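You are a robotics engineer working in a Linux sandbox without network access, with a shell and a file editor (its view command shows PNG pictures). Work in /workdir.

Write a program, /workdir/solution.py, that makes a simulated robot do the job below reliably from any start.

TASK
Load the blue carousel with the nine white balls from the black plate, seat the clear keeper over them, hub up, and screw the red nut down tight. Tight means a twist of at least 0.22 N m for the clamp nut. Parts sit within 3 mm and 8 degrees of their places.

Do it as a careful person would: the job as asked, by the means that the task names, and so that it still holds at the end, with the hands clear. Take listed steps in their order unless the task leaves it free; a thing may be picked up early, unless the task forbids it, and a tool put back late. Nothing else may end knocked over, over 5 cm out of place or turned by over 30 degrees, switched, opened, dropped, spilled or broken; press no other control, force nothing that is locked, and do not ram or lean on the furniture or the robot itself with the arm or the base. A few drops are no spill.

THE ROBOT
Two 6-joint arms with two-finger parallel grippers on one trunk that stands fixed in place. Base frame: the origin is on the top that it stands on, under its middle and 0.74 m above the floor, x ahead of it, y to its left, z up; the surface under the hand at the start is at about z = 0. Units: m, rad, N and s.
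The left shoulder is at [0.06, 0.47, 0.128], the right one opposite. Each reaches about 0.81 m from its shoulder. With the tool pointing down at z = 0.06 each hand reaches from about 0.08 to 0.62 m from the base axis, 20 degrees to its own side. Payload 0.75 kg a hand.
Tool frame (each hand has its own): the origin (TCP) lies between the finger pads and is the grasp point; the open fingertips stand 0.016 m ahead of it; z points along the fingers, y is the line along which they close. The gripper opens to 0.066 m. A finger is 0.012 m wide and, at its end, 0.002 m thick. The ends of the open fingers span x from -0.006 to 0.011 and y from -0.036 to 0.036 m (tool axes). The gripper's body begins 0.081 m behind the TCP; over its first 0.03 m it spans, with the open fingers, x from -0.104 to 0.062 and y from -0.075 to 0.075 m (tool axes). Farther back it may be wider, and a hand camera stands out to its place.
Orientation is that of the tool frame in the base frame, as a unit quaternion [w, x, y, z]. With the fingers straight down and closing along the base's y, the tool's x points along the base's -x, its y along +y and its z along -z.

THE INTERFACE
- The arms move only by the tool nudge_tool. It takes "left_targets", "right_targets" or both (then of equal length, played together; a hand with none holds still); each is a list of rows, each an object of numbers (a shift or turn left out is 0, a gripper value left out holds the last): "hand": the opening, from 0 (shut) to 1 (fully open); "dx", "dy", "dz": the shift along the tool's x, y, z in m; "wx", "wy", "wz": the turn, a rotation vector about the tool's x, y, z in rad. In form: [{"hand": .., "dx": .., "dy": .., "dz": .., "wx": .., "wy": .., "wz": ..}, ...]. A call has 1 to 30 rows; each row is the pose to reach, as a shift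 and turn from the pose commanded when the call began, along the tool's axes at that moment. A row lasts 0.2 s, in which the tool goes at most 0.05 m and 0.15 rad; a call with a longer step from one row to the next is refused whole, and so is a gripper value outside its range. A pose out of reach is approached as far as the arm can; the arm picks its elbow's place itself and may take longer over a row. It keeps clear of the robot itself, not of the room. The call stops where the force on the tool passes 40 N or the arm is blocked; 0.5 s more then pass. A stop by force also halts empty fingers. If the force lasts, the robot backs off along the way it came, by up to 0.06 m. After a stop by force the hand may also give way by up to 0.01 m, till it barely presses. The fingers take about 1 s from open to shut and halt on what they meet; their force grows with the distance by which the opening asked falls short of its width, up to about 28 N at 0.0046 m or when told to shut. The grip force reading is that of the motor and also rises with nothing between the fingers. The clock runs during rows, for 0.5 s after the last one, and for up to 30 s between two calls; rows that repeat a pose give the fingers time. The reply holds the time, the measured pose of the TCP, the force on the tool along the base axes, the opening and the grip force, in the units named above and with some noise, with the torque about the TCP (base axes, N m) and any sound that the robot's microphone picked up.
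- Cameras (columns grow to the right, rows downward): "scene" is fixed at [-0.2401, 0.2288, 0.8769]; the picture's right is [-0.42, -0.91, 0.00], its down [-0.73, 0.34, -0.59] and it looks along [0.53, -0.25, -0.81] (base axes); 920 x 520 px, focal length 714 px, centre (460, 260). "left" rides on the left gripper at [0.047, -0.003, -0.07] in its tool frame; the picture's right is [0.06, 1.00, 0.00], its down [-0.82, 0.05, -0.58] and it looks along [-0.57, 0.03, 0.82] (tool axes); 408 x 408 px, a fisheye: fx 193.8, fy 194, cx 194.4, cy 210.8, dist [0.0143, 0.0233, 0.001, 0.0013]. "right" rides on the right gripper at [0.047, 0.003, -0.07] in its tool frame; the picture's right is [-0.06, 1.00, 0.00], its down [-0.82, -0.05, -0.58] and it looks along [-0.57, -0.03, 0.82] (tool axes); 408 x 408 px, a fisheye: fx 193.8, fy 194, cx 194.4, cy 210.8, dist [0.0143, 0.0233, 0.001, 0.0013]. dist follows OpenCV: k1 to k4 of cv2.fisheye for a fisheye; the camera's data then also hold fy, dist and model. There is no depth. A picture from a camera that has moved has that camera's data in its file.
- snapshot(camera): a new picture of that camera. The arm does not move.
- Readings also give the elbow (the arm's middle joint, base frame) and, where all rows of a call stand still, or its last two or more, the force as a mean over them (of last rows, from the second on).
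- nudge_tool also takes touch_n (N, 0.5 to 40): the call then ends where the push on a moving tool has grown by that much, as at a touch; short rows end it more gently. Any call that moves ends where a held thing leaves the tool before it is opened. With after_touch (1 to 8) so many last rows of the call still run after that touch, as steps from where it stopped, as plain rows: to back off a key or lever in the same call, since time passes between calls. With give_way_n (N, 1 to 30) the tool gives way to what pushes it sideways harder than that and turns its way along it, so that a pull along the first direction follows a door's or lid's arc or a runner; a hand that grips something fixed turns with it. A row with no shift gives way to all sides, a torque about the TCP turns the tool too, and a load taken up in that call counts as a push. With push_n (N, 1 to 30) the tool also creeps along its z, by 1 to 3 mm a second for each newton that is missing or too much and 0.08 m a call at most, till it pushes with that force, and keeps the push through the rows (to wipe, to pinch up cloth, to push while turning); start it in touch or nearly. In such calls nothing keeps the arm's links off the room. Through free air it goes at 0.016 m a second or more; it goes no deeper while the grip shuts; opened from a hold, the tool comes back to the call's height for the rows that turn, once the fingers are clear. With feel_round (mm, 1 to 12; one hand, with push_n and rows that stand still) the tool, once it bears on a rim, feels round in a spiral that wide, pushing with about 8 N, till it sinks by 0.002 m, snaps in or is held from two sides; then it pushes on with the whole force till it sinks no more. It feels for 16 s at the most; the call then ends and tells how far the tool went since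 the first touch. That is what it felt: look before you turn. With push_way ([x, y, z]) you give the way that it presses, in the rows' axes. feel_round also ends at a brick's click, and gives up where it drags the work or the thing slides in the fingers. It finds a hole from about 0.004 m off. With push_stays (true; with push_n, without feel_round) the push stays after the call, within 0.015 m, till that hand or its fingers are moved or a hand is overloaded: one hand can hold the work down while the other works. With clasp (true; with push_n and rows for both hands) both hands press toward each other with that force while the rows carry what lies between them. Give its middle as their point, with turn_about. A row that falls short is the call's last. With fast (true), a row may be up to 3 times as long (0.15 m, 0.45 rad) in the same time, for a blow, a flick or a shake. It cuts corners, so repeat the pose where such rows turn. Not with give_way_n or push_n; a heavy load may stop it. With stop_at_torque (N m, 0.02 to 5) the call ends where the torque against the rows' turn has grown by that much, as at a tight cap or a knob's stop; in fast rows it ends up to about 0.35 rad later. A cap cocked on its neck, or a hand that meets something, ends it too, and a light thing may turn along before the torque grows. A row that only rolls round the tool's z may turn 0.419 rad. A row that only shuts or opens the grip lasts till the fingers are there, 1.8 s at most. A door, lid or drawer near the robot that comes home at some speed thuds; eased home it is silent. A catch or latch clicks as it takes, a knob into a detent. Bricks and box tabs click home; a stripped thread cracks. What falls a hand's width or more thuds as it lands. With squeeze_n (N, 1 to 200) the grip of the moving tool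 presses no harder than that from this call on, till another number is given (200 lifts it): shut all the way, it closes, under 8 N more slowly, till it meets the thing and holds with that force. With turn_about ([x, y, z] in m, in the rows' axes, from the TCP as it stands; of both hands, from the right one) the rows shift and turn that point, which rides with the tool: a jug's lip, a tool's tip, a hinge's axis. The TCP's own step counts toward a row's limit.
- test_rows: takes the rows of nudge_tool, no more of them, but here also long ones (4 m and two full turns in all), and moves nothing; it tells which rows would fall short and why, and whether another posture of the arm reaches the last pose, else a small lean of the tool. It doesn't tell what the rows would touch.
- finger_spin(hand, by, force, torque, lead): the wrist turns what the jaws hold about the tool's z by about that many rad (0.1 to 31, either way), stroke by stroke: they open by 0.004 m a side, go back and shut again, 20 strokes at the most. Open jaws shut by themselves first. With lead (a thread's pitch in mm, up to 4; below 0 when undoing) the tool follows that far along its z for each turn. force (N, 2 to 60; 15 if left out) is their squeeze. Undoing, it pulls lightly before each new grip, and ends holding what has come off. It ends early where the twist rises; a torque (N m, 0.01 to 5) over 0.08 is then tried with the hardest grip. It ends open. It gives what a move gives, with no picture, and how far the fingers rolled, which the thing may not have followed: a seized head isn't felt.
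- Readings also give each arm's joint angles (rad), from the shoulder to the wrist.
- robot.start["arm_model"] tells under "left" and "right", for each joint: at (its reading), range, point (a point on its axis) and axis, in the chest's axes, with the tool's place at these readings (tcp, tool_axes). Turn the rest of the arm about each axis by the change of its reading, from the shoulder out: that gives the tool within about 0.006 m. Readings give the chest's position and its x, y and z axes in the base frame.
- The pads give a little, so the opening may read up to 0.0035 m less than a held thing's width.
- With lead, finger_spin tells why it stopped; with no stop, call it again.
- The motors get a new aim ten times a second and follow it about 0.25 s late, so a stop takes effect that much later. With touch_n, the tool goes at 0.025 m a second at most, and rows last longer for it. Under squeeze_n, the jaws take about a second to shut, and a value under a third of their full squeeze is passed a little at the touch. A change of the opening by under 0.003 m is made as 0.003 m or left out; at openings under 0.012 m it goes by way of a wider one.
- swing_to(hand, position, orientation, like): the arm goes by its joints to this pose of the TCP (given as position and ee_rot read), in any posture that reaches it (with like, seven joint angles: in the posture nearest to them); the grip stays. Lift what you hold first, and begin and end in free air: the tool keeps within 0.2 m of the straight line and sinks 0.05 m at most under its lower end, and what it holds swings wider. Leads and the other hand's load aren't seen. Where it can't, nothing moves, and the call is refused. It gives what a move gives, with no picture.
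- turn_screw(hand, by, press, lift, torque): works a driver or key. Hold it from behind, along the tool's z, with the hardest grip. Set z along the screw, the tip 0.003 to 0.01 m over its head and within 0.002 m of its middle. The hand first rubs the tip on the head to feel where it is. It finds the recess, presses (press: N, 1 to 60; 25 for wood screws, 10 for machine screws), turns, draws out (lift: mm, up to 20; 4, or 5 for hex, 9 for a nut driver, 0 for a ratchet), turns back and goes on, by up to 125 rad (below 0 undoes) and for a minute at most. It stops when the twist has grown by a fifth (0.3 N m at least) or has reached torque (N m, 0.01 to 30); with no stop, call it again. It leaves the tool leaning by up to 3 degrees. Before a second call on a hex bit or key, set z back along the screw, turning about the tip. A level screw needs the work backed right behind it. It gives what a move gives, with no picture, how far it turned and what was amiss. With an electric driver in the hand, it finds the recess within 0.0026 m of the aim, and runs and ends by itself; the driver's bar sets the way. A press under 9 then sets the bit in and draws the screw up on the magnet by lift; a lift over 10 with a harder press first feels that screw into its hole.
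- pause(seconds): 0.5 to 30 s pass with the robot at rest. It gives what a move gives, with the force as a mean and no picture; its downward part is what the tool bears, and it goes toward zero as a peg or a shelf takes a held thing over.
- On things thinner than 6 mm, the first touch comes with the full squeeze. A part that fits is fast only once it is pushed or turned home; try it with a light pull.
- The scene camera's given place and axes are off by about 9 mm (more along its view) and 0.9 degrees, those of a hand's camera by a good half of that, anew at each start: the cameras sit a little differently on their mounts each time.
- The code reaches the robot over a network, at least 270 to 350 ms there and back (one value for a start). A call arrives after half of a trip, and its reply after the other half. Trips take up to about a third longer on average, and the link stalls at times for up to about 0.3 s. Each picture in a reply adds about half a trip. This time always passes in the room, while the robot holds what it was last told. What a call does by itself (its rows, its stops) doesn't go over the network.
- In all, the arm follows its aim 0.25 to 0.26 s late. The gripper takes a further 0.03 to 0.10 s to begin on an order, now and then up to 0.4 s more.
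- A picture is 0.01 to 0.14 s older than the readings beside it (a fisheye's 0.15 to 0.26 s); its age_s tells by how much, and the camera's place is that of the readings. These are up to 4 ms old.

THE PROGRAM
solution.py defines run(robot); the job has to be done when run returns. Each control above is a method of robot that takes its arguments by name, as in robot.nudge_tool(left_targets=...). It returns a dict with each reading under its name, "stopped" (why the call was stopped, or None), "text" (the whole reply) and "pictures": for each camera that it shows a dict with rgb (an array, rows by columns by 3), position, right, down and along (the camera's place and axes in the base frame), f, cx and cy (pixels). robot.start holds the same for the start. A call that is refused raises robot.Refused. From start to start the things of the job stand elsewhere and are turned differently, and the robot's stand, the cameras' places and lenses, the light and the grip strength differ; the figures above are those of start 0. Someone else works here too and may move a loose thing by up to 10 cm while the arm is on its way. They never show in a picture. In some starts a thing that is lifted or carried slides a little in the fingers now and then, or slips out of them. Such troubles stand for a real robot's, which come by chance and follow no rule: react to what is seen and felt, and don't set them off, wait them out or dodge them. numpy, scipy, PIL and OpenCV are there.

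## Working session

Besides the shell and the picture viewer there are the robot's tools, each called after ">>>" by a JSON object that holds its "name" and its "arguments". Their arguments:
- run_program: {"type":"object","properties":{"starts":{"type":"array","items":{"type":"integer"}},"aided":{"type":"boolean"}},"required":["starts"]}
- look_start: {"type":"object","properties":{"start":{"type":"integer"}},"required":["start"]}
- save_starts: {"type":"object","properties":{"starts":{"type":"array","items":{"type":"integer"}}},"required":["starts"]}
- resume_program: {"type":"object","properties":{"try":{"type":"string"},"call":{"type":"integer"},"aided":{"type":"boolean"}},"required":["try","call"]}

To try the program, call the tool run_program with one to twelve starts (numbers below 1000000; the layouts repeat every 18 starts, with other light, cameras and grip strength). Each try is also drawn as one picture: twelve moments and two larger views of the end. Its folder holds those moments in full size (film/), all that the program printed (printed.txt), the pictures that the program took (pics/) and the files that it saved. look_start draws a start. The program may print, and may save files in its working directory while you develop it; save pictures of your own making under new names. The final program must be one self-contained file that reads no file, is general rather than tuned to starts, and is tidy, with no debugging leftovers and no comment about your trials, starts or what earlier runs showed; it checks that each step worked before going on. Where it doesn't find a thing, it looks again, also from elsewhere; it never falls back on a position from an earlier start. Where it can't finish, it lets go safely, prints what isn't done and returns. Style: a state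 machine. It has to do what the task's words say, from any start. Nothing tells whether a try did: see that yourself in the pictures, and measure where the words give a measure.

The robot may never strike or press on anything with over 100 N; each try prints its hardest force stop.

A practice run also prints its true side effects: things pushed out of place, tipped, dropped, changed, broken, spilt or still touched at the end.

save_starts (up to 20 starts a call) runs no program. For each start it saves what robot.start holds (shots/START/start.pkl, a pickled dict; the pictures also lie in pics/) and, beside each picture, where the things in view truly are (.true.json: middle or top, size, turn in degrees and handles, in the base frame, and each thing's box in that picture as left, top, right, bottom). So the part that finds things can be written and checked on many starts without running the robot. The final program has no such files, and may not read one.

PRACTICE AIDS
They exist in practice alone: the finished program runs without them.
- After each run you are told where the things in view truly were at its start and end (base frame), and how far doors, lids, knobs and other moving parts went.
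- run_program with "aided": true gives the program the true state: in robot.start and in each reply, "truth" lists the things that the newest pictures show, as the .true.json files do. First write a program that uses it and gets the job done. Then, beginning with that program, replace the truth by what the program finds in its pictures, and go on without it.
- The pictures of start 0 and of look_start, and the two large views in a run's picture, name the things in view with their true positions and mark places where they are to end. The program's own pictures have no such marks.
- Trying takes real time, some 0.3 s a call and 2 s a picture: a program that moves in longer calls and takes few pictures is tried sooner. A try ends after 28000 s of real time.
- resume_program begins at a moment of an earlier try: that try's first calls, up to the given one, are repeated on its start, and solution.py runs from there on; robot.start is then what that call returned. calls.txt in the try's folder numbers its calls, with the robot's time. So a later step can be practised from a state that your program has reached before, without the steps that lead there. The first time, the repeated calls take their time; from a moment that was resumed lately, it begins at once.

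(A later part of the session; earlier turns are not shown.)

```bash
cd /workdir && cat src/d_arm.py
```

```text
# ---------------------------------------------------------------- the arms

JOINTS = [0, 1, 3, 4, 5, 6]          # the entries of the readings that are real joints
YAWS = np.linspace(-1.8, 1.8, 37)
WRIST = np.array([0.0, 0.0, -0.2])   # in the tool's frame
EASY_SPAN, FULL_SPAN = 0.57, 0.588   # from shoulder to wrist
TRAVEL_Z = 0.125                     # at this height the hand and its load clear everything
FINGER_SPHERES = 1e-3 * np.array([   # x, y beyond half the opening, z, radius
    [-1, 1, 15, 1], [7, 1, 15, 1], [-3, 4, 4, 3], [7, 4, 4, 3], [-6, 8, -10, 5], [8, 8, -10, 5],
    [-10, 14, -30, 8], [0, 14, -30, 8], [9, 14, -30, 8], [-14, 23, -50, 11], [2, 23, -50, 11], [17, 23, -50, 11]])
BODY_SPHERES = 1e-3 * np.array([[52, 0, -78, 18]] + [[x, y, -93, 12] for x in (50, -92) for y in (0, 21, 42, 63)])


class Trouble(Exception):
    """A step did not work out; the job recovers and tries again."""


class Chain:
    """The kinematics of one arm."""

    def __init__(self, start, side):
        model, chest = start["arm_model"][side], np.array(start["chest position"])
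        self.zero, self.limits = np.array(model["at"])[JOINTS], np.array(model["range"])[JOINTS]
        self.axes, self.points = unit(np.array(model["axis"])[JOINTS]), np.array(model["point"])[JOINTS] + chest
        self.tool = Pose(model["tcp"] + chest, nearest_rotation(np.array(model["tool_axes"]).T))
        self.shoulder, self.sense = self.points[1], np.sign(self.axes[0, 2])
        self.roll = np.r_[np.zeros(5), np.sign(self.axes[5] @ self.tool.R[:, 2])]

    def unfold(self, q):
        """The tool's pose, and each joint's axis and a point on it."""
        R, shift, axes, points = np.eye(3), np.zeros(3), [], []
        for axis, point, angle in zip(self.axes, self.points, q - self.zero):
            axes.append(R @ axis)
            points.append(R @ point + shift)
            R = R @ rotation(axis * angle)
            shift = points[-1] - R @ point
        return Pose(shift, R) @ self.tool, np.array(axes), np.array(points)

    def forward(self, q):
        return self.unfold(q)[0]

    def bearing(self, point):
        return np.arctan2(point[1] - self.shoulder[1], point[0] - self.shoulder[0])

    def solve(self, pose, q):
        """The joint angles near q that put the tool at a pose, or None."""
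        for _ in range(25):
            at, axes, points = self.unfold(q)
            error = np.r_[pose.p - at.p, rotation_vector(pose.R @ at.R.T)]
            if np.abs(error).max() < 2e-6:
                return q
            slope = np.hstack([np.cross(axes, at.p - points), axes])
            step = np.linalg.solve(slope @ slope.T + 1e-7 * np.eye(6), slope @ error)
            q = q + step * min(1.0, 0.3 / np.abs(step).max())
        return None

    def posture(self, stance):
        """The elbow-up joint angles for a stance, or None."""
        swing = self.sense * self.bearing(stance)
        return self.solve(tool_at(stance), np.array([swing, 0.3, 1.2, 0, 1.7, swing - self.sense * stance[3]]))


def stance(place, yaw, lean=(0.0, 0.0)):
    """A downward tool pose as six numbers, along which moves are interpolated."""
    return np.r_[place, yaw, lean]


def tool_at(stance):
    return tool_down(stance[:3], stance[3], stance[4:])


def raised(stance, height):
    return np.r_[stance[:2], height, stance[3:]]


def holds(place, hold, yaws=YAWS, pitches=(0.0,), rolls=(0.0,)):
    """The stances that bring a point of the tool (hold) to a place.

    Pitch leans the tool about the line along which the fingers close, roll about the other.
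    """
    yaw, pitch, roll = (grid.ravel() for grid in np.meshgrid(yaws, pitches, rolls))
    stances = np.c_[np.tile(place, (len(yaw), 1)), yaw,
                    pitch * np.sin(yaw) + roll * np.cos(yaw), roll * np.sin(yaw) - pitch * np.cos(yaw)]
    stances[:, :3] -= tool_axes(stances) @ hold
    return stances


def tool_axes(stances):
    lean = Rotation.from_rotvec(np.c_[stances[:, 4:], np.zeros(len(stances))])
    return (lean * Rotation.from_rotvec(stances[:, 3:4] * UP)).as_matrix() @ FLIP.R


def shortfall(value, wanted, scale):
    return (np.maximum(wanted - value, 0) / scale) ** 2


def crowding(stances, opening, balls, stud):
    """A cost for how near the open hand comes to balls, the stud and the table."""
    half = np.vstack([FINGER_SPHERES + [0, opening / 2, 0, 0], BODY_SPHERES])
    spheres = np.vstack([half, half * [1, -1, 1, 1]])
    points = stances[:, None, :3] + spheres[:, :3] @ tool_axes(stances).transpose(0, 2, 1)
    off_axis, height = flat_distance(points, stud), points[..., 2]
    gaps = [height] + [np.linalg.norm(points - ball, axis=2) - BALL_R for ball in balls]
    gaps += [np.hypot(np.maximum(off_axis - radius, 0), np.maximum(height - top, 0))
             for radius, top in ((STUD_R, STUD_Z), (BOSS_R, BOSS_Z))]
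    gap = np.min(np.array(gaps) - spheres[:, 3], axis=(0, 2))
    return np.where(gap > 0.003, shortfall(gap, 0.011, 0.002), np.inf)


class Arm:
    """One arm with its gripper and camera. Its poses are true ones, as calibrated."""

    def __init__(self, robot, side):
        self.robot, self.side, self.reply = robot, side, robot.start
        self.chain = Chain(robot.start, side)
        self.offsets = np.zeros(6)
        self.aim = None                  # the commanded joint angles, while they are known
        self.lags = 1e-3 * np.array([[2.5, 29, 22, 6, -1, 4], [-2.5, 1, 8, -2, -7, -4]])
        self.take(robot.start)
        picture = robot.start["pictures"][side]
        self.nominal_mount = self.chain.forward(self.q).inverse() @ camera_pose(picture)
        self.mount, self.balance = self.nominal_mount, colour_balance(picture)
        self.calibrated = self.gripping = False
        self.failed = []                 # stances that the arm could not take

    # -- readings

    def reading(self, name):
        return np.array(self.reply[f"{self.side}_{name}"])

    def take(self, reply):
        self.reply = reply
        R = Rotation.from_quat(np.roll(self.reading("ee_rot"), -1)).as_matrix()
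        self.q = self.reading("joint angles")[JOINTS]
        self.refine(Pose(self.reading("position"), R))
        self.opening = float(self.reading("gripper_width"))

    def refine(self, read_pose):
        q = self.chain.solve(read_pose, self.q)
        if q is not None:
            self.q = q

    @property
    def pose(self):
        return self.chain.forward(self.q + self.offsets)

    @property
    def stance(self):
        upright = self.pose @ FLIP
        wound = self.chain.sense * (self.q[0] - self.q[5])
        return stance(upright.p, wound + wrap(upright.yaw - wound), upright.lean)

    def look(self):
        """A new view from the hand's camera."""
        self.picture = self.robot.snapshot(camera=self.side)["pictures"][self.side]
        self.refine(camera_pose(self.picture) @ self.nominal_mount.inverse())
        return self.view()

    def view(self):
        """The hand camera's last picture, with the fingers masked."""
        view = View(self.picture, self.pose @ self.mount, self.balance)
        for side in (1, -1):
            view.hide(self.pose @ ((FINGER_SHADE + [0, self.opening / 2, 0]) * [1, side, 1]))
        dev.view(view, self.picture, self.side, balance=self.balance, tool=(self.pose.p, self.pose.R), opening=self.opening, q=self.q, offsets=self.offsets)  #DEV
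        return view

    # -- choice of stance

    def span(self, stances):
        """The distance from the shoulder to the wrist."""
        return np.linalg.norm(stances[:, :3] + tool_axes(stances) @ WRIST - self.chain.shoulder, axis=1)

    def strain(self, stances):
        """A cost for how awkward stances are, with the lift out of them; huge if impossible."""
        axes = tool_axes(stances)
        span = self.span(stances + [0, 0, 0.035, 0, 0, 0])
        wrists = stances[:, :3] + axes @ WRIST
        roll = np.abs(self.chain.bearing(wrists.T) - stances[:, 3])
        cost = shortfall(0.5, span, 0.035) + shortfall(EASY_SPAN, span, 0.002) + shortfall(span, 0.27, 0.04) \
            + (roll / 2.2) ** 2 + np.sum(stances[:, 4:] ** 2, 1) / 0.2 ** 2
        for post in (np.zeros(2), self.chain.shoulder[:2]):
            level = np.c_[post - stances[:, :2], np.full(len(stances), 0.09)]
            x, y, _ = np.einsum("nij,ni->jn", axes, level)
            gap = np.hypot(np.maximum(np.abs(x + 0.021) - 0.083, 0), np.maximum(np.abs(y) - 0.075, 0))
            cost += shortfall(gap, 0.075, 0.012)
        for failed in self.failed:
            cost += 6 * ((flat_distance(stances[:, :3], failed[:3]) < 0.03) & (np.abs(stances[:, 3] - failed[3]) < 0.35))
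        return cost + 1000 * (span > FULL_SPAN) + 1e6 * (roll > 2.75)

    def best(self, stances, extra=0.0):
        """The least awkward of some stances, with its cost."""
        costs = self.strain(stances) + extra
        return costs.min(), stances[costs.argmin()]

    def drawn_in(self, goal):
        """The stance, moved toward the shoulder as far as is needed for the arm to reach it."""
        wrist = tool_at(goal) @ WRIST - self.chain.shoulder
        excess = np.hypot(*wrist[:2]) - np.sqrt(EASY_SPAN ** 2 - wrist[2] ** 2)
        return goal - np.r_[unit(wrist[:2]) * max(excess, 0), np.zeros(4)]

    # -- moves

    def call(self, control, **arguments):
        """Use one of the robot's controls; the commanded pose is unknown afterwards."""
        self.aim = None
        try:
            self.take(getattr(self.robot, control)(**arguments))
        except self.robot.Refused as refusal:
            raise Trouble(f"the {self.side} arm refused {control}: {refusal}") from refusal
        dev.call(self, control, arguments)  #DEV
        return self.reply["stopped"]

    def nudge(self, rows, **options):
        return self.call("nudge_tool", **{f"{self.side}_targets": rows}, **options)

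    def load(self, q):
        """How the lag of each joint grows with the weight that it bears in this posture."""
        points = self.chain.unfold(q)[2]
        return np.array([1, (0.1 + flat_distance(points[4], points[1])) / 0.58,
                         (0.1 + flat_distance(points[4], points[2])) / 0.39, 1, 1, 1])

    def lag(self, q, drive):
        """Reading less command for joints that are driven down (-1), up (1) or at ease (0)."""
        return self.load(q) * (self.lags.mean(0) + drive * (self.lags[1] - self.lags[0]) / 2)

    def anchor(self):
        """Command the pose that the arm rests in, so that the commanded pose is known again."""
        aim = self.q - self.lag(self.q, 0.0)
        pose = self.chain.forward(aim)
        self.call("swing_to", hand=self.side, position=pose.p.tolist(),
                  orientation=np.roll(Rotation.from_matrix(pose.R).as_quat(), 1).tolist(),
                  like=self.reading("joint angles").tolist())
        self.aim = aim

    def rows(self, aims):
        origin = self.chain.forward(self.aim).inverse()
        steps = [origin @ self.chain.forward(aim) for aim in aims]
        return [dict(zip(("dx", "dy", "dz", "wx", "wy", "wz"), np.r_[step.p, rotation_vector(step.R)].tolist()))
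                for step in steps]

    def play(self, aims, **options):
        """Command these joint angles in turn, in rows and calls of lawful length."""
        spaced = [self.aim]
        for aim in aims:
            step = self.chain.forward(spaced[-1]).inverse() @ self.chain.forward(aim)
            count = 1 + int(max(np.linalg.norm(step.p) / 0.046, np.linalg.norm(rotation_vector(step.R)) / 0.14))
            spaced += list(np.linspace(spaced[-1], aim, count + 1)[1:])
        while len(spaced) > 1:
            count = next((k for k in range(1, len(spaced)) if k > 30 or abs(spaced[k][5] - self.aim[5]) > 2.0),
                         len(spaced))
            stopped = self.nudge(self.rows(spaced[1:count]), **options)
            if stopped or any("out of reach" in key for key in self.reply):
                raise Trouble(f"the {self.side} arm was stopped: {stopped or 'out of reach'}")
            spaced = spaced[count - 1:]
            self.aim = spaced[0]

    def trace(self, stances, step):
        """Joint angles along straight lines through the stances, easing in and out of each."""
        here, path = self.stance, [self.q + self.offsets]
        for there in stances:
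            length = max(np.linalg.norm((there - here)[:3]) / step, np.linalg.norm((there - here)[3:]) / 0.085)
            for share in np.sin(np.linspace(0, np.pi / 2, int(np.ceil(length)) + 2)[1:]) ** 2:
                path.append(self.chain.solve(tool_at(here + share * (there - here)), path[-1]))
                if path[-1] is None:
                    raise Trouble(f"a move is beyond the {self.side} arm's reach")
            here = there
        return np.array(path) - self.offsets

    def go(self, *stances, step=0.026, **options):
        """Move through the stances, leading each joint by the lag that its friction causes."""
        if self.aim is None:
            self.anchor()
        path = self.trace(stances, step)
        slack = 1e-3 * np.array([0.3, 0.3, 0.4, 1.2, 1.2, 3.0])
        drive, aims = np.zeros(6), []
        for before, q in zip(path, path[1:]):
            drive = np.clip(drive + (q - before) / slack, -1, 1)
            aims.append(q - self.lag(q, drive))
        try:
            self.play(aims + [aims[-1]] * 2 + [path[-1] - self.lag(path[-1], 0.0)], **options)
        except Trouble:
            self.failed.append(stances[-1])
            raise
        miss = self.stance - stances[-1]
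        if np.linalg.norm(miss[:3]) > 0.03 or np.linalg.norm(miss[3:]) > 0.15:
            self.aim = None
            raise Trouble(f"the {self.side} arm did not arrive")
        seen = (self.q - aims[-1]) / self.load(self.q)
        dev.note(kind="lag", side=self.side, path=path, drive=drive, aim=aims[-1], q=self.q, lags=self.lags.copy(), load=self.load(self.q))  #DEV
        for lags, way in zip(self.lags, (-1, 1)):
            lags += 0.5 * (drive == way) * np.clip(seen - lags, -0.008, 0.008)
        dev.log("   off", 1000 * (self.stance - stances[-1]))  #DEV

    def way_up(self):
        """The stances that lead straight up out of the work and on to the height for travel."""
        here = self.stance
        lift = [here + [0, 0, 0.035, 0, 0, 0]] if here[2] < TRAVEL_Z - 0.02 else []
        return lift + [self.drawn_in(raised(here, TRAVEL_Z))] if here[2] < TRAVEL_Z - 0.04 else lift

    def travel(self, goal, **options):
        """Go over everything to a stance at the height for travel or above."""
        self.go(*self.way_up(), self.drawn_in(raised(goal, max(goal[2], TRAVEL_Z))), **options)

    def descend(self, goal):
        """Go down to a stance, the last part of the way upright and slowly."""
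        self.go(goal + [0, 0, 0.03, 0, 0, 0], goal, step=0.014)

    def park(self):
        home = stance([0.36, self.chain.shoulder[1], 0.22], 0.0)
        if np.linalg.norm(self.pose.p - home[:3]) > 0.06:
            self.travel(home)

    def reach(self, goal, across, along, tries=3, **options):
        """Go to a stance and correct until it is met within these level and upright distances."""
        for _ in range(tries):
            self.go(goal, **options)
            miss = self.pose.p - goal[:3]
            if np.hypot(*miss[:2]) < across and abs(miss[2]) < along:
                return True
        return False

    def work_hand(self, opening=None, rolls=(), **options):
        """Set the fingers, then roll the tool through these angles; tells why it stopped, if so."""
        aim = self.aim
        rows = [] if opening is None else [{"hand": opening / FULL_OPENING}]
        stopped = self.nudge(rows + [{"wz": float(angle)} for angle in rolls], **options)
        if not stopped and aim is not None:
            self.aim = aim + self.chain.roll * (rolls[-1] if len(rolls) else 0.0)
        return stopped

    def open_to(self, opening):
        for _ in range(3):
            if abs(self.opening - opening) < 0.0025 and not self.gripping:
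                return
            self.work_hand(opening)
            self.gripping = False
        raise Trouble(f"the {self.side} fingers do not open")

    def grip(self, width):
        """Shut the fingers; tells whether they hold a thing of this width."""
        self.gripping = True
        self.work_hand(0.0)
        if self.opening > width:
            self.work_hand(0.0)
        return self.holding(width)

    def holding(self, width):
        return self.gripping and width - 0.009 < self.opening < width + 0.002

    def twist(self):
        """The torque with which the held thing resists a clockwise turn, as a mean of some readings."""
        torques = []
        for _ in range(4):
            self.take(self.robot.pause(seconds=0.5))
            torques.append(-self.reading("wrist_torque") @ self.pose.R[:, 2])
        dev.log("   torques", np.array(torques))  #DEV
        return np.mean(torques)

    # -- calibration

    def calibrate(self, sightings, mount, rough):
        """Fit the joints' offsets and the camera's mount to sightings of the standing carousel.

        A sighting is a pair of joint readings and the carousel's pose in the camera's frame.
        Returns the carousel's pose and the largest distance by which a sighting disagrees.
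        """
        def unpack(x):
            return (mount @ Pose(x[6:9], rotation(x[9:12])),
                    Pose.upright(rough.p + np.r_[x[12:14], 0.0], rough.yaw + x[14]))

        def disagreement(x):
            camera, carousel = unpack(x)
            poses = [self.chain.forward(q + x[:6]) @ camera @ seen for q, seen in sightings]
            return np.array([np.r_[pose.p - carousel.p, 0.12 * rotation_vector(pose.R @ carousel.R.T)]
                             for pose in poses])

        spread = np.r_[[0.04] * 6, [0.0004] * 3, [0.006] * 3, 0.015, 0.015, 0.2]
        x = spread * least_squares(lambda y: np.r_[disagreement(y * spread).ravel() / 0.0004, y], np.zeros(15)).x
        self.offsets = x[:6]
        self.mount, carousel = unpack(x)
        dev.log("calibration", np.degrees(x[:6]), 1000 * x[6:9], np.degrees(x[9:12]), carousel.p, "\n", 1000 * disagreement(x))  #DEV
        return carousel, np.linalg.norm(disagreement(x), axis=1).max()
```

```bash
cd /workdir && cat src/e_job.py
```

```text
# ---------------------------------------------------------------- the job

BALL_HOLD = np.array([0.002, 0.0, 0.007])     # where a held ball's middle lies in the tool's frame
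PART_HOLD = np.array([0.002, 0.0, 0.012])     # where the fingers meet the hub's or the nut's axis
PICK_OPENING, POCKET_OPENING, PART_OPENING, NUT_OPENING = 0.060, 0.053, 0.052, 0.046
PITCHES = (-0.3, -0.15, 0.0, 0.15, 0.3)
EASY, LAST_RESORT = 10.0, 150.0               # the most that a stance may cost
STROKE = 3.2
TWIST_WANTED, TWIST_ENOUGH = 0.37, 0.32       # as read, with the wrist's own friction


class Part:
    """A thing to carry. For the keeper and the nut: how high up they are held, and sit on the stud."""

    def __init__(self, name, outline, radius, grip_z=0.0, rest_z=0.0):
        self.name, self.outline, self.radius = name, outline, radius
        self.grip_z, self.rest_z = grip_z, rest_z


BALL = Part("ball", ball_outline, BALL_R)
KEEPER = Part("keeper", keeper_outline, HUB_R, 0.0105, BOSS_Z)
NUT = Part("nut", nut_outline, NUT_R, 0.008, STUD_Z - 0.010)


class Job:
    """A state machine. Each state is a method that returns the next state, or None at the end."""

    def __init__(self, robot):
        self.robot = robot
        self.arms = [Arm(robot, "left"), Arm(robot, "right")]
        self.scene_balance = colour_balance(robot.start["pictures"]["scene"])
        self.sighted = None              # the carousel's pose as last seen
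        self.carousel = None             # the same, set level
        self.filled = np.zeros(9, bool)  # pockets that hold a ball
        self.loose = []                  # balls that are not in a pocket
        self.pocket = None               # where the ball in hand is to go
        self.load = None                 # the part in hand
        self.source = None               # the stance in which it was taken
        self.held = None                 # its pose in the tool's frame
        self.nut = None                  # where the nut stands on the stud
        self.keeper_on = self.nut_on = self.tight = False
        self.searches = 0

    def run(self):
        """Step through the states; after a trouble, go back to the last check and look again."""
        state = checkpoint = self.survey
        troubles = collections.Counter()
        for _ in range(300):
            if state in (self.check_pockets, self.check_keeper, self.check_nut):
                checkpoint = state
            dev.log("STATE", state.__name__, self.arm.side, self.filled.astype(int))  #DEV
            try:
                state = state()
            except Trouble as trouble:
                print(f"{state.__name__}: {trouble}")
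                dev.log("TROUBLE", trouble)  #DEV
                self.let_go()
                progress = (self.filled.sum(), self.keeper_on, self.nut_on)
                troubles[progress] += 1
                state = checkpoint if troubles[progress] < 7 else None
            if state is None:
                break
        self.let_go()
        self.withdraw()
        self.report()

    # -- states

    def survey(self):
        self.note_balls(self.search_carousel(), 0.03)
        return self.check_pockets

    def check_pockets(self):
        self.use(self.arm)
        self.note_balls(self.view_carousel(), 0.012)
        return self.check_keeper if self.filled.all() else self.fetch_ball

    def fetch_ball(self):
        move = self.next_move()
        if move is None:
            return self.search_balls
        arm, ball, self.pocket = move
        if arm is not self.arm:
            self.use(arm)
            return self.check_pockets
        for _ in range(3):
            opening = POCKET_OPENING if self.pocket_of(ball) is not None else PICK_OPENING
            arm.travel(self.ball_stance(arm, ball, self.balls(), opening)[1])
            arm.open_to(opening)
            expected, ball = ball, self.ball_near(arm.look(), ball)
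            if ball is None:
                return self.fetch_ball
            if flat_distance(ball, expected) < 0.025:
                break
        cost, goal = self.ball_stance(arm, ball, self.balls(), opening, arm.stance[3])
        if cost > LAST_RESORT:
            return self.fetch_ball
        arm.descend(goal)
        self.forget_ball(ball)
        self.take_hold(BALL)
        return self.seat_ball

    def seat_ball(self):
        arm = self.arm
        for _ in range(4):
            seat, before = self.seats()[self.pocket], self.carousel
            arm.travel(self.ball_stance(arm, seat, self.balls(), POCKET_OPENING)[1])
            view, hold = self.look_past_ball()
            if self.sight_carousel(view) and self.stayed(before) and not self.filled[self.pocket]:
                break
            self.view_carousel(lambda: self.look_past_ball()[0])
            pockets = self.pockets_for(arm, LAST_RESORT)
            if not pockets:
                raise Trouble("no empty pocket is within reach")
            self.pocket = self.pocket if self.pocket in pockets else pockets[0]
        else:
            raise Trouble("the pocket cannot be made out")
        seat = self.seats()[self.pocket]
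        goal = self.ball_stance(arm, seat, self.balls(), POCKET_OPENING, arm.stance[3])[1]
        goal[:3] = seat - tool_at(goal).R @ hold
        arm.descend(goal)
        miss = arm.pose @ hold - seat
        if np.hypot(*miss[:2]) > 0.004 or miss[2] > 0.003:
            arm.reach(goal, 0.004, 0.003, 2)
        self.release(POCKET_OPENING)
        self.filled[self.pocket] = True
        return self.check_pockets if self.filled.all() else self.fetch_ball

    def search_balls(self):
        self.searches += 1
        if self.searches > 4:
            return None
        self.loose = []
        for view, _ in self.overviews():
            self.note_balls(view, 0.03)
            if self.next_move():
                break
        return self.check_pockets

    def check_keeper(self):
        if not self.keeper_on:
            return self.fetch_keeper
        self.view_carousel()
        if not self.keeper_on:
            return self.check_pockets
        if self.sighted.p[2] < 0.004 and self.sighted.tilt < 0.04:
            return self.check_nut
        self.pick_part(KEEPER, self.sighted.shifted(BOSS_Z * UP))
        return self.seat_keeper

    def fetch_keeper(self):
        self.fetch(KEEPER, find_keeper)
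        return self.seat_keeper

    def seat_keeper(self):
        self.keeper_on = False
        self.put_on_stud(lambda: self.carousel.yaw + SECTOR * np.arange(9))
        self.keeper_on = True
        return self.check_keeper

    def check_nut(self):
        if not self.nut_on:
            return self.fetch_nut
        over_stud = self.nut_stances(0.0, self.carousel.p + NUT.rest_z * UP)
        self.use(min(self.arms, key=lambda arm: arm.strain(over_stud)[0] + 5 * (arm is not self.arm)))
        nut = find_again(self.view_carousel(), Pose(self.carousel.p + 0.07 * UP), nut_outline, FINE)
        if nut is None or flat_distance(nut.p, self.carousel.p) > 0.004:
            self.nut_on = self.tight = False
            return self.check_keeper
        self.nut = nut.p
        return None if self.tight else self.run_down

    def fetch_nut(self):
        self.fetch(NUT, find_nut)
        return self.start_nut

    def start_nut(self):
        self.put_on_stud(lambda: np.arange(24) * np.pi / 12)
        self.nut_on = True
        return self.check_nut

    def run_down(self):
        arm = self.arm
        yaw = arm.chain.bearing(self.nut) / 3 + STROKE / 2
        arm.open_to(NUT_OPENING)
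        for stroke in range(24):
            if stroke % 3 == 0:
                self.straddle_nut(yaw, 0.0)
            arm.gripping = True
            stopped = arm.work_hand(0.0, np.linspace(0, STROKE, 17)[1:], stop_at_torque=0.12)
            if not arm.holding(2 * NUT_R):
                raise Trouble("the fingers lost the nut")
            if stopped:
                arm.open_to(NUT_OPENING)
                return self.tighten
            arm.gripping = False
            if arm.work_hand(NUT_OPENING, -np.linspace(0, STROKE, 9)[1:]):
                raise Trouble("the hand cannot turn back")
        raise Trouble("the nut does not come down")

    def tighten(self):
        arm = self.arm
        self.straddle_nut(arm.stance[3], PART_HOLD[0])
        if self.nut[2] > BOSS_Z + HUB_Z + 0.003:
            raise Trouble("the nut sticks before it is down")
        if not arm.grip(2 * NUT_R):
            raise Trouble("the fingers missed the nut")
        twists = [0.0]
        while len(twists) < 10 and max(twists) < TWIST_WANTED:
            roll = np.clip(TWIST_WANTED - twists[-1], 0.05, 0.1)
            if arm.work_hand(rolls=[roll / 3, 2 * roll / 3, roll]):
                raise Trouble("the tightening was stopped")
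            twists.append(arm.twist())
            dev.log("twist", twists[-1], arm.q[5], arm.reading("grasp_force"))  #DEV
            if len(twists) > 4 and max(twists[-3:]) < max(twists[:-3]) + 0.01:
                break
        arm.open_to(NUT_OPENING)
        if max(twists) < 0.15:
            return self.run_down
        if max(twists) < TWIST_ENOUGH:
            raise Trouble(f"the twist only reached {max(twists):.2f} N m")
        self.tight = True
        print(f"The nut bore a twist of {max(twists):.2f} N m.")
        return self.check_nut

    # -- looking

    def overviews(self):
        """Views of the whole table, each with the doubt about it: the fixed camera's, then the hands'."""
        for _ in range(2):
            picture = self.robot.snapshot(camera="scene")["pictures"]["scene"]
            view = View(picture, balance=self.scene_balance)
            dev.view(view, picture, "scene", balance=self.scene_balance)  #DEV
            yield view, FIXED
            self.withdraw()
        for arm in sorted(self.arms, key=lambda arm: arm is not self.arm) if self.load is None else ():
            self.switch_to(arm)
            for x, y in ((0.17, 0.24), (0.36, 0.14), (0.44, 0.40)):
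                arm.travel(stance([x, -arm.chain.sense * y, 0.25], 0.0))
                yield arm.look(), FINE if arm.calibrated else ROUGH

    def note_carousel(self, pose):
        self.sighted = pose
        self.carousel = Pose.upright(np.r_[pose.p[:2], np.clip(pose.p[2], -0.002, 0.002)], pose.yaw)
        dev.log("carousel", pose.p, pose.yaw, pose.lean, self.filled.astype(int))  #DEV

    def sight_carousel(self, view, spread=FINE):
        """Bring the carousel's pose and state up to date from a view; tells whether it shows there."""
        for covered in (True, False) if self.keeper_on else (False,):
            pose = find_carousel(view, spread, self.carousel, self.filled, covered)
            if pose:
                self.keeper_on = covered
                if not (covered or spread is FIXED or self.load is KEEPER):
                    self.filled = pocket_states(view, pose, self.filled)
                self.note_carousel(pose)
                return True
        return False

    def search_carousel(self):
        """Look for the carousel all over the table; returns the view that shows it."""
        arm = self.arm
        for view, spread in self.overviews():
            if self.sight_carousel(view, spread):
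                if self.arm is not arm:
                    self.switch_to(arm)
                return view
        raise Trouble("the carousel is nowhere to be seen")

    def stayed(self, before):
        """Whether the carousel still stands about where it stood before."""
        return flat_distance(self.carousel.p, before.p) < 0.015 and abs(wrap(self.carousel.yaw - before.yaw)) < 0.15

    def view_carousel(self, look=None):
        """Look at the carousel from above and bring its pose and pockets up to date."""
        arm = self.arm
        nearest = [0.0, 0, TRAVEL_Z] if self.keeper_on else [0.035, 0, 0.17]
        for hold in (nearest, [0.035, 0, 0.18], [0.02, 0, 0.2], [0.035, 0, 0.24]):
            before = self.carousel
            stances = holds(before.p, hold, pitches=PITCHES[1:])
            arm.travel(arm.best(stances, 2 * (stances[:, 3] - arm.stance[3]) ** 2)[1])
            view = (look or arm.look)()
            if not self.sight_carousel(view):
                self.search_carousel()
            elif flat_distance(self.carousel.p, before.p) < 0.03:
                return view
        raise Trouble("the carousel cannot be made out")

    def look_past_ball(self):
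        """A view with the ball in hand masked, and that ball's middle in the tool's frame."""
        arm = self.arm
        view = arm.look()
        ball = find_again(view, Pose(arm.pose @ BALL_HOLD), ball_outline, [1e-3] * 3 + [0.01] * 3)
        if not arm.holding(2 * BALL_R):
            raise Trouble("the ball has slipped out")
        hold = arm.pose.inverse() @ ball.p if ball else BALL_HOLD
        dev.log("ball hold", 1000 * hold, ball is not None)  #DEV
        view.hide_sphere(arm.pose @ hold, 1.05 * BALL_R)
        return view, hold

    # -- keeping track of the balls

    def seats(self):
        return self.carousel @ (RING + SEAT_Z * UP)

    def balls(self):
        return self.loose + list(self.seats()[self.filled])

    def pocket_of(self, ball, within=0.012):
        distances = flat_distance(self.seats(), ball)
        return int(distances.argmin()) if distances.min() < within else None

    def note_balls(self, view, slack, expected=None):
        """Add the loose balls in a view to the known ones; returns all balls in it.

        If there is no ball at the expected place, the known ones are out of date.
        """
        seen = [ball for ball in find_balls(view, slack) if abs(ball[1]) < TABLE[3] - 0.03]
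        if expected is not None and all(flat_distance(ball, expected) > 0.012 for ball in seen):
            self.loose = []
        self.loose = [ball for ball in self.loose if all(flat_distance(ball, new) > 0.035 for new in seen)]
        self.loose += [np.r_[ball[:2], np.clip(ball[2], BALL_R, DECK_Z + BALL_R)] for ball in seen
                       if self.pocket_of(ball, BALL_R) is None]
        dev.log("loose", len(self.loose), np.round(self.loose, 3).tolist())  #DEV
        return seen

    def ball_near(self, view, expected):
        """The ball in this view that is nearest to the expected place; a missing one is forgotten."""
        seated = self.pocket_of(expected) is not None
        if flat_distance(expected, self.carousel.p) < CAROUSEL_R + 0.04:
            self.sight_carousel(view)
        seen = [ball for ball in self.note_balls(view, 0.012, expected)
                if flat_distance(ball, expected) < (0.02 if seated else 0.05)
                and seated == (self.pocket_of(ball) is not None)]
        if not seen:
            self.forget_ball(expected)
        return min(seen, key=lambda ball: flat_distance(ball, expected), default=None)

    def forget_ball(self, ball):
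        self.loose = [other for other in self.loose if flat_distance(other, ball) > BALL_R]
        self.filled = self.filled & (flat_distance(self.seats(), ball) > 0.012)

    def ball_stance(self, arm, place, balls, opening, yaw=None):
        """The best stance for taking or leaving a ball among others, near a yaw if given; with its cost."""
        stances = holds(place, BALL_HOLD, pitches=PITCHES + (0.45, 0.6), rolls=(-0.1, 0.0, 0.1))
        others = [ball for ball in balls if BALL_R < flat_distance(ball, place) < 0.15]
        extra = crowding(stances, opening, others, self.carousel.p)
        return arm.best(stances, extra if yaw is None else extra + (stances[:, 3] - yaw) ** 2)

    def pockets_for(self, arm, limit, among=None):
        """The pockets (by default the empty ones) that an arm can serve, the hardest first."""
        seats = self.seats()
        around = self.balls() if among is None else seats
        costs = {int(k): self.ball_stance(arm, seats[k], around, POCKET_OPENING)[0]
                 for k in (np.flatnonzero(~self.filled) if among is None else among)}
        return sorted((k for k in costs if costs[k] < limit), key=costs.get, reverse=True)

    def next_move(self):
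        """An arm, a ball and a pocket for it, or None.

        Pockets beyond the loading arm's reach are filled by the other arm from pockets
        that both can reach.
        """
        for limit in (EASY, LAST_RESORT):
            picks = {arm: sorted((cost, k) for k, ball in enumerate(self.loose)
                                 if (cost := self.ball_stance(arm, ball, self.balls(), PICK_OPENING)[0]) < limit)
                     for arm in self.arms}
            for arm, other in itertools.permutations(sorted(self.arms, key=lambda arm: arm is not self.arm)):
                pockets = self.pockets_for(arm, limit)
                if pockets and picks[arm]:
                    return arm, self.loose[picks[arm][0][1]], pockets[0]
                if pockets and picks[other]:
                    served = self.pockets_for(other, limit, range(9))
                    beyond = [k for k in pockets if k not in served]
                    sources = self.pockets_for(arm, limit, [k for k in served if self.filled[k]])
                    if beyond and sources:
                        return arm, self.seats()[sources[-1]], beyond[0]
        return None

    # -- the keeper and the nut

    def fetch(self, part, find):
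        """Find a part on the table, look at it closely and pick it up."""
        pose = next(filter(None, (find(view, spread) for view, spread in self.overviews())), None)
        if pose is None:
            raise Trouble(f"the {part.name} is nowhere to be seen")
        pose = Pose(pose.p * [1, 1, pose.p[2] > 0.025])
        self.use(min(self.arms, key=lambda arm: self.part_stance(arm, part, pose)[0]))
        arm = self.arm
        arm.open_to(PART_OPENING)
        arm.travel(self.part_stance(arm, part, pose)[1])
        for _ in range(4):
            expected, pose = pose, find(arm.look(), FINE)
            if pose is None:
                raise Trouble(f"the {part.name} is not where it was")
            low = arm.pose.p[2] < pose.p[2] + 0.08
            if low and flat_distance(pose.p, expected.p) < 0.008:
                return self.pick_part(part, pose)
            goal = self.part_stance(arm, part, pose)[1]
            if flat_distance(goal[:3], arm.pose.p) < 0.035:
                arm.go(goal + [0, 0, 0.04, 0, 0, 0])
            else:
                arm.travel(goal)
        raise Trouble(f"the {part.name} does not stay in one place")

    def part_stance(self, arm, part, pose):
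        """The best stance for a grip that also suits the stud, with its cost."""
        choices = []
        for pitch in PITCHES[2:]:
            cost, goal = arm.best(holds(pose @ (part.grip_z * UP), PART_HOLD, pitches=[pitch]))
            on_stud = holds(self.carousel.p + (STUD_Z + part.grip_z - 0.015) * UP, PART_HOLD, pitches=[pitch])
            choices.append((cost + arm.best(on_stud)[0] + 20 * pitch, goal))
        return min(choices, key=lambda choice: choice[0])

    def pick_part(self, part, pose):
        arm = self.arm
        goal = self.part_stance(arm, part, pose)[1]
        arm.open_to(PART_OPENING)
        if arm.pose.p[2] > goal[2] + 0.05:
            arm.travel(goal)
            arm.descend(goal)
        arm.reach(goal, 0.0015, 0.0012, step=0.012)
        self.take_hold(part)
        self.held = arm.pose.inverse() @ pose

    def look_past_part(self):
        """A view with the part in hand masked; brings that part's pose in the hand up to date."""
        arm, part = self.arm, self.load
        view = arm.look()
        spread = [0.1 if part is KEEPER else 0.02] * 3 + [0.01] * 3
        pose = find_again(view, arm.pose @ self.held, part.outline, spread)
        if pose is None or not arm.holding(2 * part.radius):
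            raise Trouble(f"the {part.name} is no longer well held")
        self.held = arm.pose.inverse() @ pose
        dev.log("held", 1000 * self.held.p, (FLIP @ self.held).lean, "at", 1000 * (pose.p - self.carousel.p), pose.lean)  #DEV
        view.hide_sphere(pose @ (0.01 * UP), 1.25 * part.radius)
        return view

    def on_axis(self, height, yaws):
        """The best stance that holds the part in hand upright on the stud's axis at this height."""
        arm = self.arm
        tools = [Pose.upright(self.carousel.p + BOSS_Z * UP, yaw) @ self.held.inverse() @ FLIP for yaw in yaws]
        stances = np.array([stance(tool.p, tool.yaw, tool.lean) for tool in tools])
        near = flat_distance(arm.pose.p, self.carousel.p) < 0.03
        goal = arm.best(stances, 30 * near * (stances[:, 3] - arm.stance[3]) ** 2)[1]
        return raised(goal, goal[2] + height - BOSS_Z)

    def put_on_stud(self, yaws):
        """Bring the part in hand over the stud, lower it as far as it slides, and let go."""
        arm, part = self.arm, self.load

        def height():
            return (arm.pose @ self.held).p[2] - self.carousel.p[2]

        for _ in range(6):
            before = self.carousel
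            arm.travel(self.on_axis(STUD_Z + 0.018, yaws()))
            if not self.sight_carousel(self.look_past_part()):
                self.search_carousel()
                continue
            if not self.stayed(before):
                continue
            arm.reach(self.on_axis(STUD_Z + 0.006, yaws()), 0.0008, 0.002, step=0.01)
            arm.go(self.on_axis(STUD_Z - 0.008, yaws()), step=0.005)
            view = self.look_past_part()
            if self.sight_carousel(view) and flat_distance((arm.pose @ self.held).p, self.carousel.p) > 0.004:
                continue
            if height() > STUD_Z - 0.003:
                arm.nudge([{}] * 3, push_n=5, feel_round=3)
                self.look_past_part()
            if height() < STUD_Z - 0.003:
                if height() > part.rest_z + 0.004:
                    arm.go(self.on_axis(part.rest_z - 0.001, yaws()), step=0.006)
                return self.release(PART_OPENING)
        raise Trouble(f"the {part.name} does not go onto the stud")

    def nut_stances(self, yaw, nut, ahead=0.0):
        return holds(nut + NUT.grip_z * UP, [ahead, 0, PART_HOLD[2]], [yaw])

    def straddle_nut(self, yaw, ahead):
        """Put the open fingers round the nut on the stud, with its axis this far along the tool's x."""
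        arm = self.arm
        for _ in range(3):
            goal = self.nut_stances(yaw, self.nut, ahead)[0]
            if np.linalg.norm((arm.stance - goal)[:3]) > 0.015:
                arm.travel(goal)
            elif np.linalg.norm((arm.stance - goal)[3:]) > 0.05:
                arm.go(goal)
            nut = find_again(arm.look(), Pose(self.nut), nut_outline, FINE)
            if nut is None:
                raise Trouble("the nut is not where it was")
            self.nut = nut.p
            dev.log("nut", self.nut, self.nut - self.carousel.p)  #DEV
            goal = self.nut_stances(yaw, self.nut, ahead)[0]
            miss = arm.stance - goal
            if np.hypot(*miss[:2]) < 0.0012 and abs(miss[2]) < 0.0012:
                return
            if arm.reach(goal, 0.001, 0.0012, step=0.012):
                return

    # -- the hands

    def switch_to(self, arm):
        for other in self.arms:
            if other is not arm:
                other.park()
        self.arm = arm

    def use(self, arm):
        """Make an arm the working one, and calibrate it if that has not been done."""
        self.switch_to(arm)
        if arm.calibrated:
            return
        arm.open_to(FULL_OPENING)
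        mount, sightings, rough = None, [], self.carousel.p
        for turn, pitch, roll, hold in ((1.05, 0.0, 0.0, (-0.03, 0, 0.20)), (1.7, 0.0, 0.2, (-0.02, 0, 0.145)),
                                        (0.9, 0.3, 0.0, (-0.08, 0, 0.19)), (-0.3, 0.1, -0.2, (-0.02, 0, 0.145))):
            arm.travel(holds(self.carousel.p * [1, 1, 0], hold, [arm.chain.sense * turn], [pitch], [roll])[0])
            view = arm.look()
            if mount is None:
                mount = find_mount(arm.picture, arm.nominal_mount, arm.opening)
                arm.mount = mount or arm.nominal_mount
                view = arm.view()
            if mount and self.sight_carousel(view, ROUGH):
                sightings.append((arm.q, view.pose.inverse() @ self.sighted))
                pose, misfit = arm.calibrate(sightings, mount, Pose.upright(rough * [1, 1, 0], self.sighted.yaw))
                if misfit > 0.004:
                    raise Trouble("the carousel moved while it was being measured")
                self.note_carousel(pose)
        if len(sightings) < 3:
            self.search_carousel()
            raise Trouble(f"the {arm.side} hand cannot make out the carousel")
        arm.calibrated = True

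    def take_hold(self, part):
        if not self.arm.grip(2 * part.radius):
            raise Trouble(f"the fingers missed the {part.name}")
        self.load, self.source = part, self.arm.stance

    def release(self, opening):
        if not self.arm.holding(2 * self.load.radius):
            raise Trouble(f"the {self.load.name} has slipped out")
        self.arm.open_to(opening)
        self.load = None

    def let_go(self):
        """Put back what the hand still holds, and open it."""
        arm, part, self.load = self.arm, self.load, None
        try:
            if part and arm.holding(2 * part.radius):
                arm.travel(self.source)
                arm.descend(self.source)
        except Trouble as trouble:
            print(f"let_go: {trouble}")
        if arm.gripping:
            arm.work_hand(POCKET_OPENING)
            arm.gripping = False

    def withdraw(self):
        for arm in sorted(self.arms, key=lambda arm: arm is not self.arm):
            try:
                arm.park()
            except Trouble as trouble:
                print(f"withdraw: {trouble}")

    def report(self):
        missing = [text for text, done in ((f"{np.sum(~self.filled)} of the balls are not loaded", self.filled.all()),
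                                           ("the keeper is not seated", self.keeper_on),
                                           ("the nut is not tight", self.tight)) if not done]
        print("Not done: " + "; ".join(missing) + "." if missing else "Done.")


def run(robot):
    dev.guard(lambda: Job(robot).run(), robot)  #DEV
    return  #DEV
    Job(robot).run()
```

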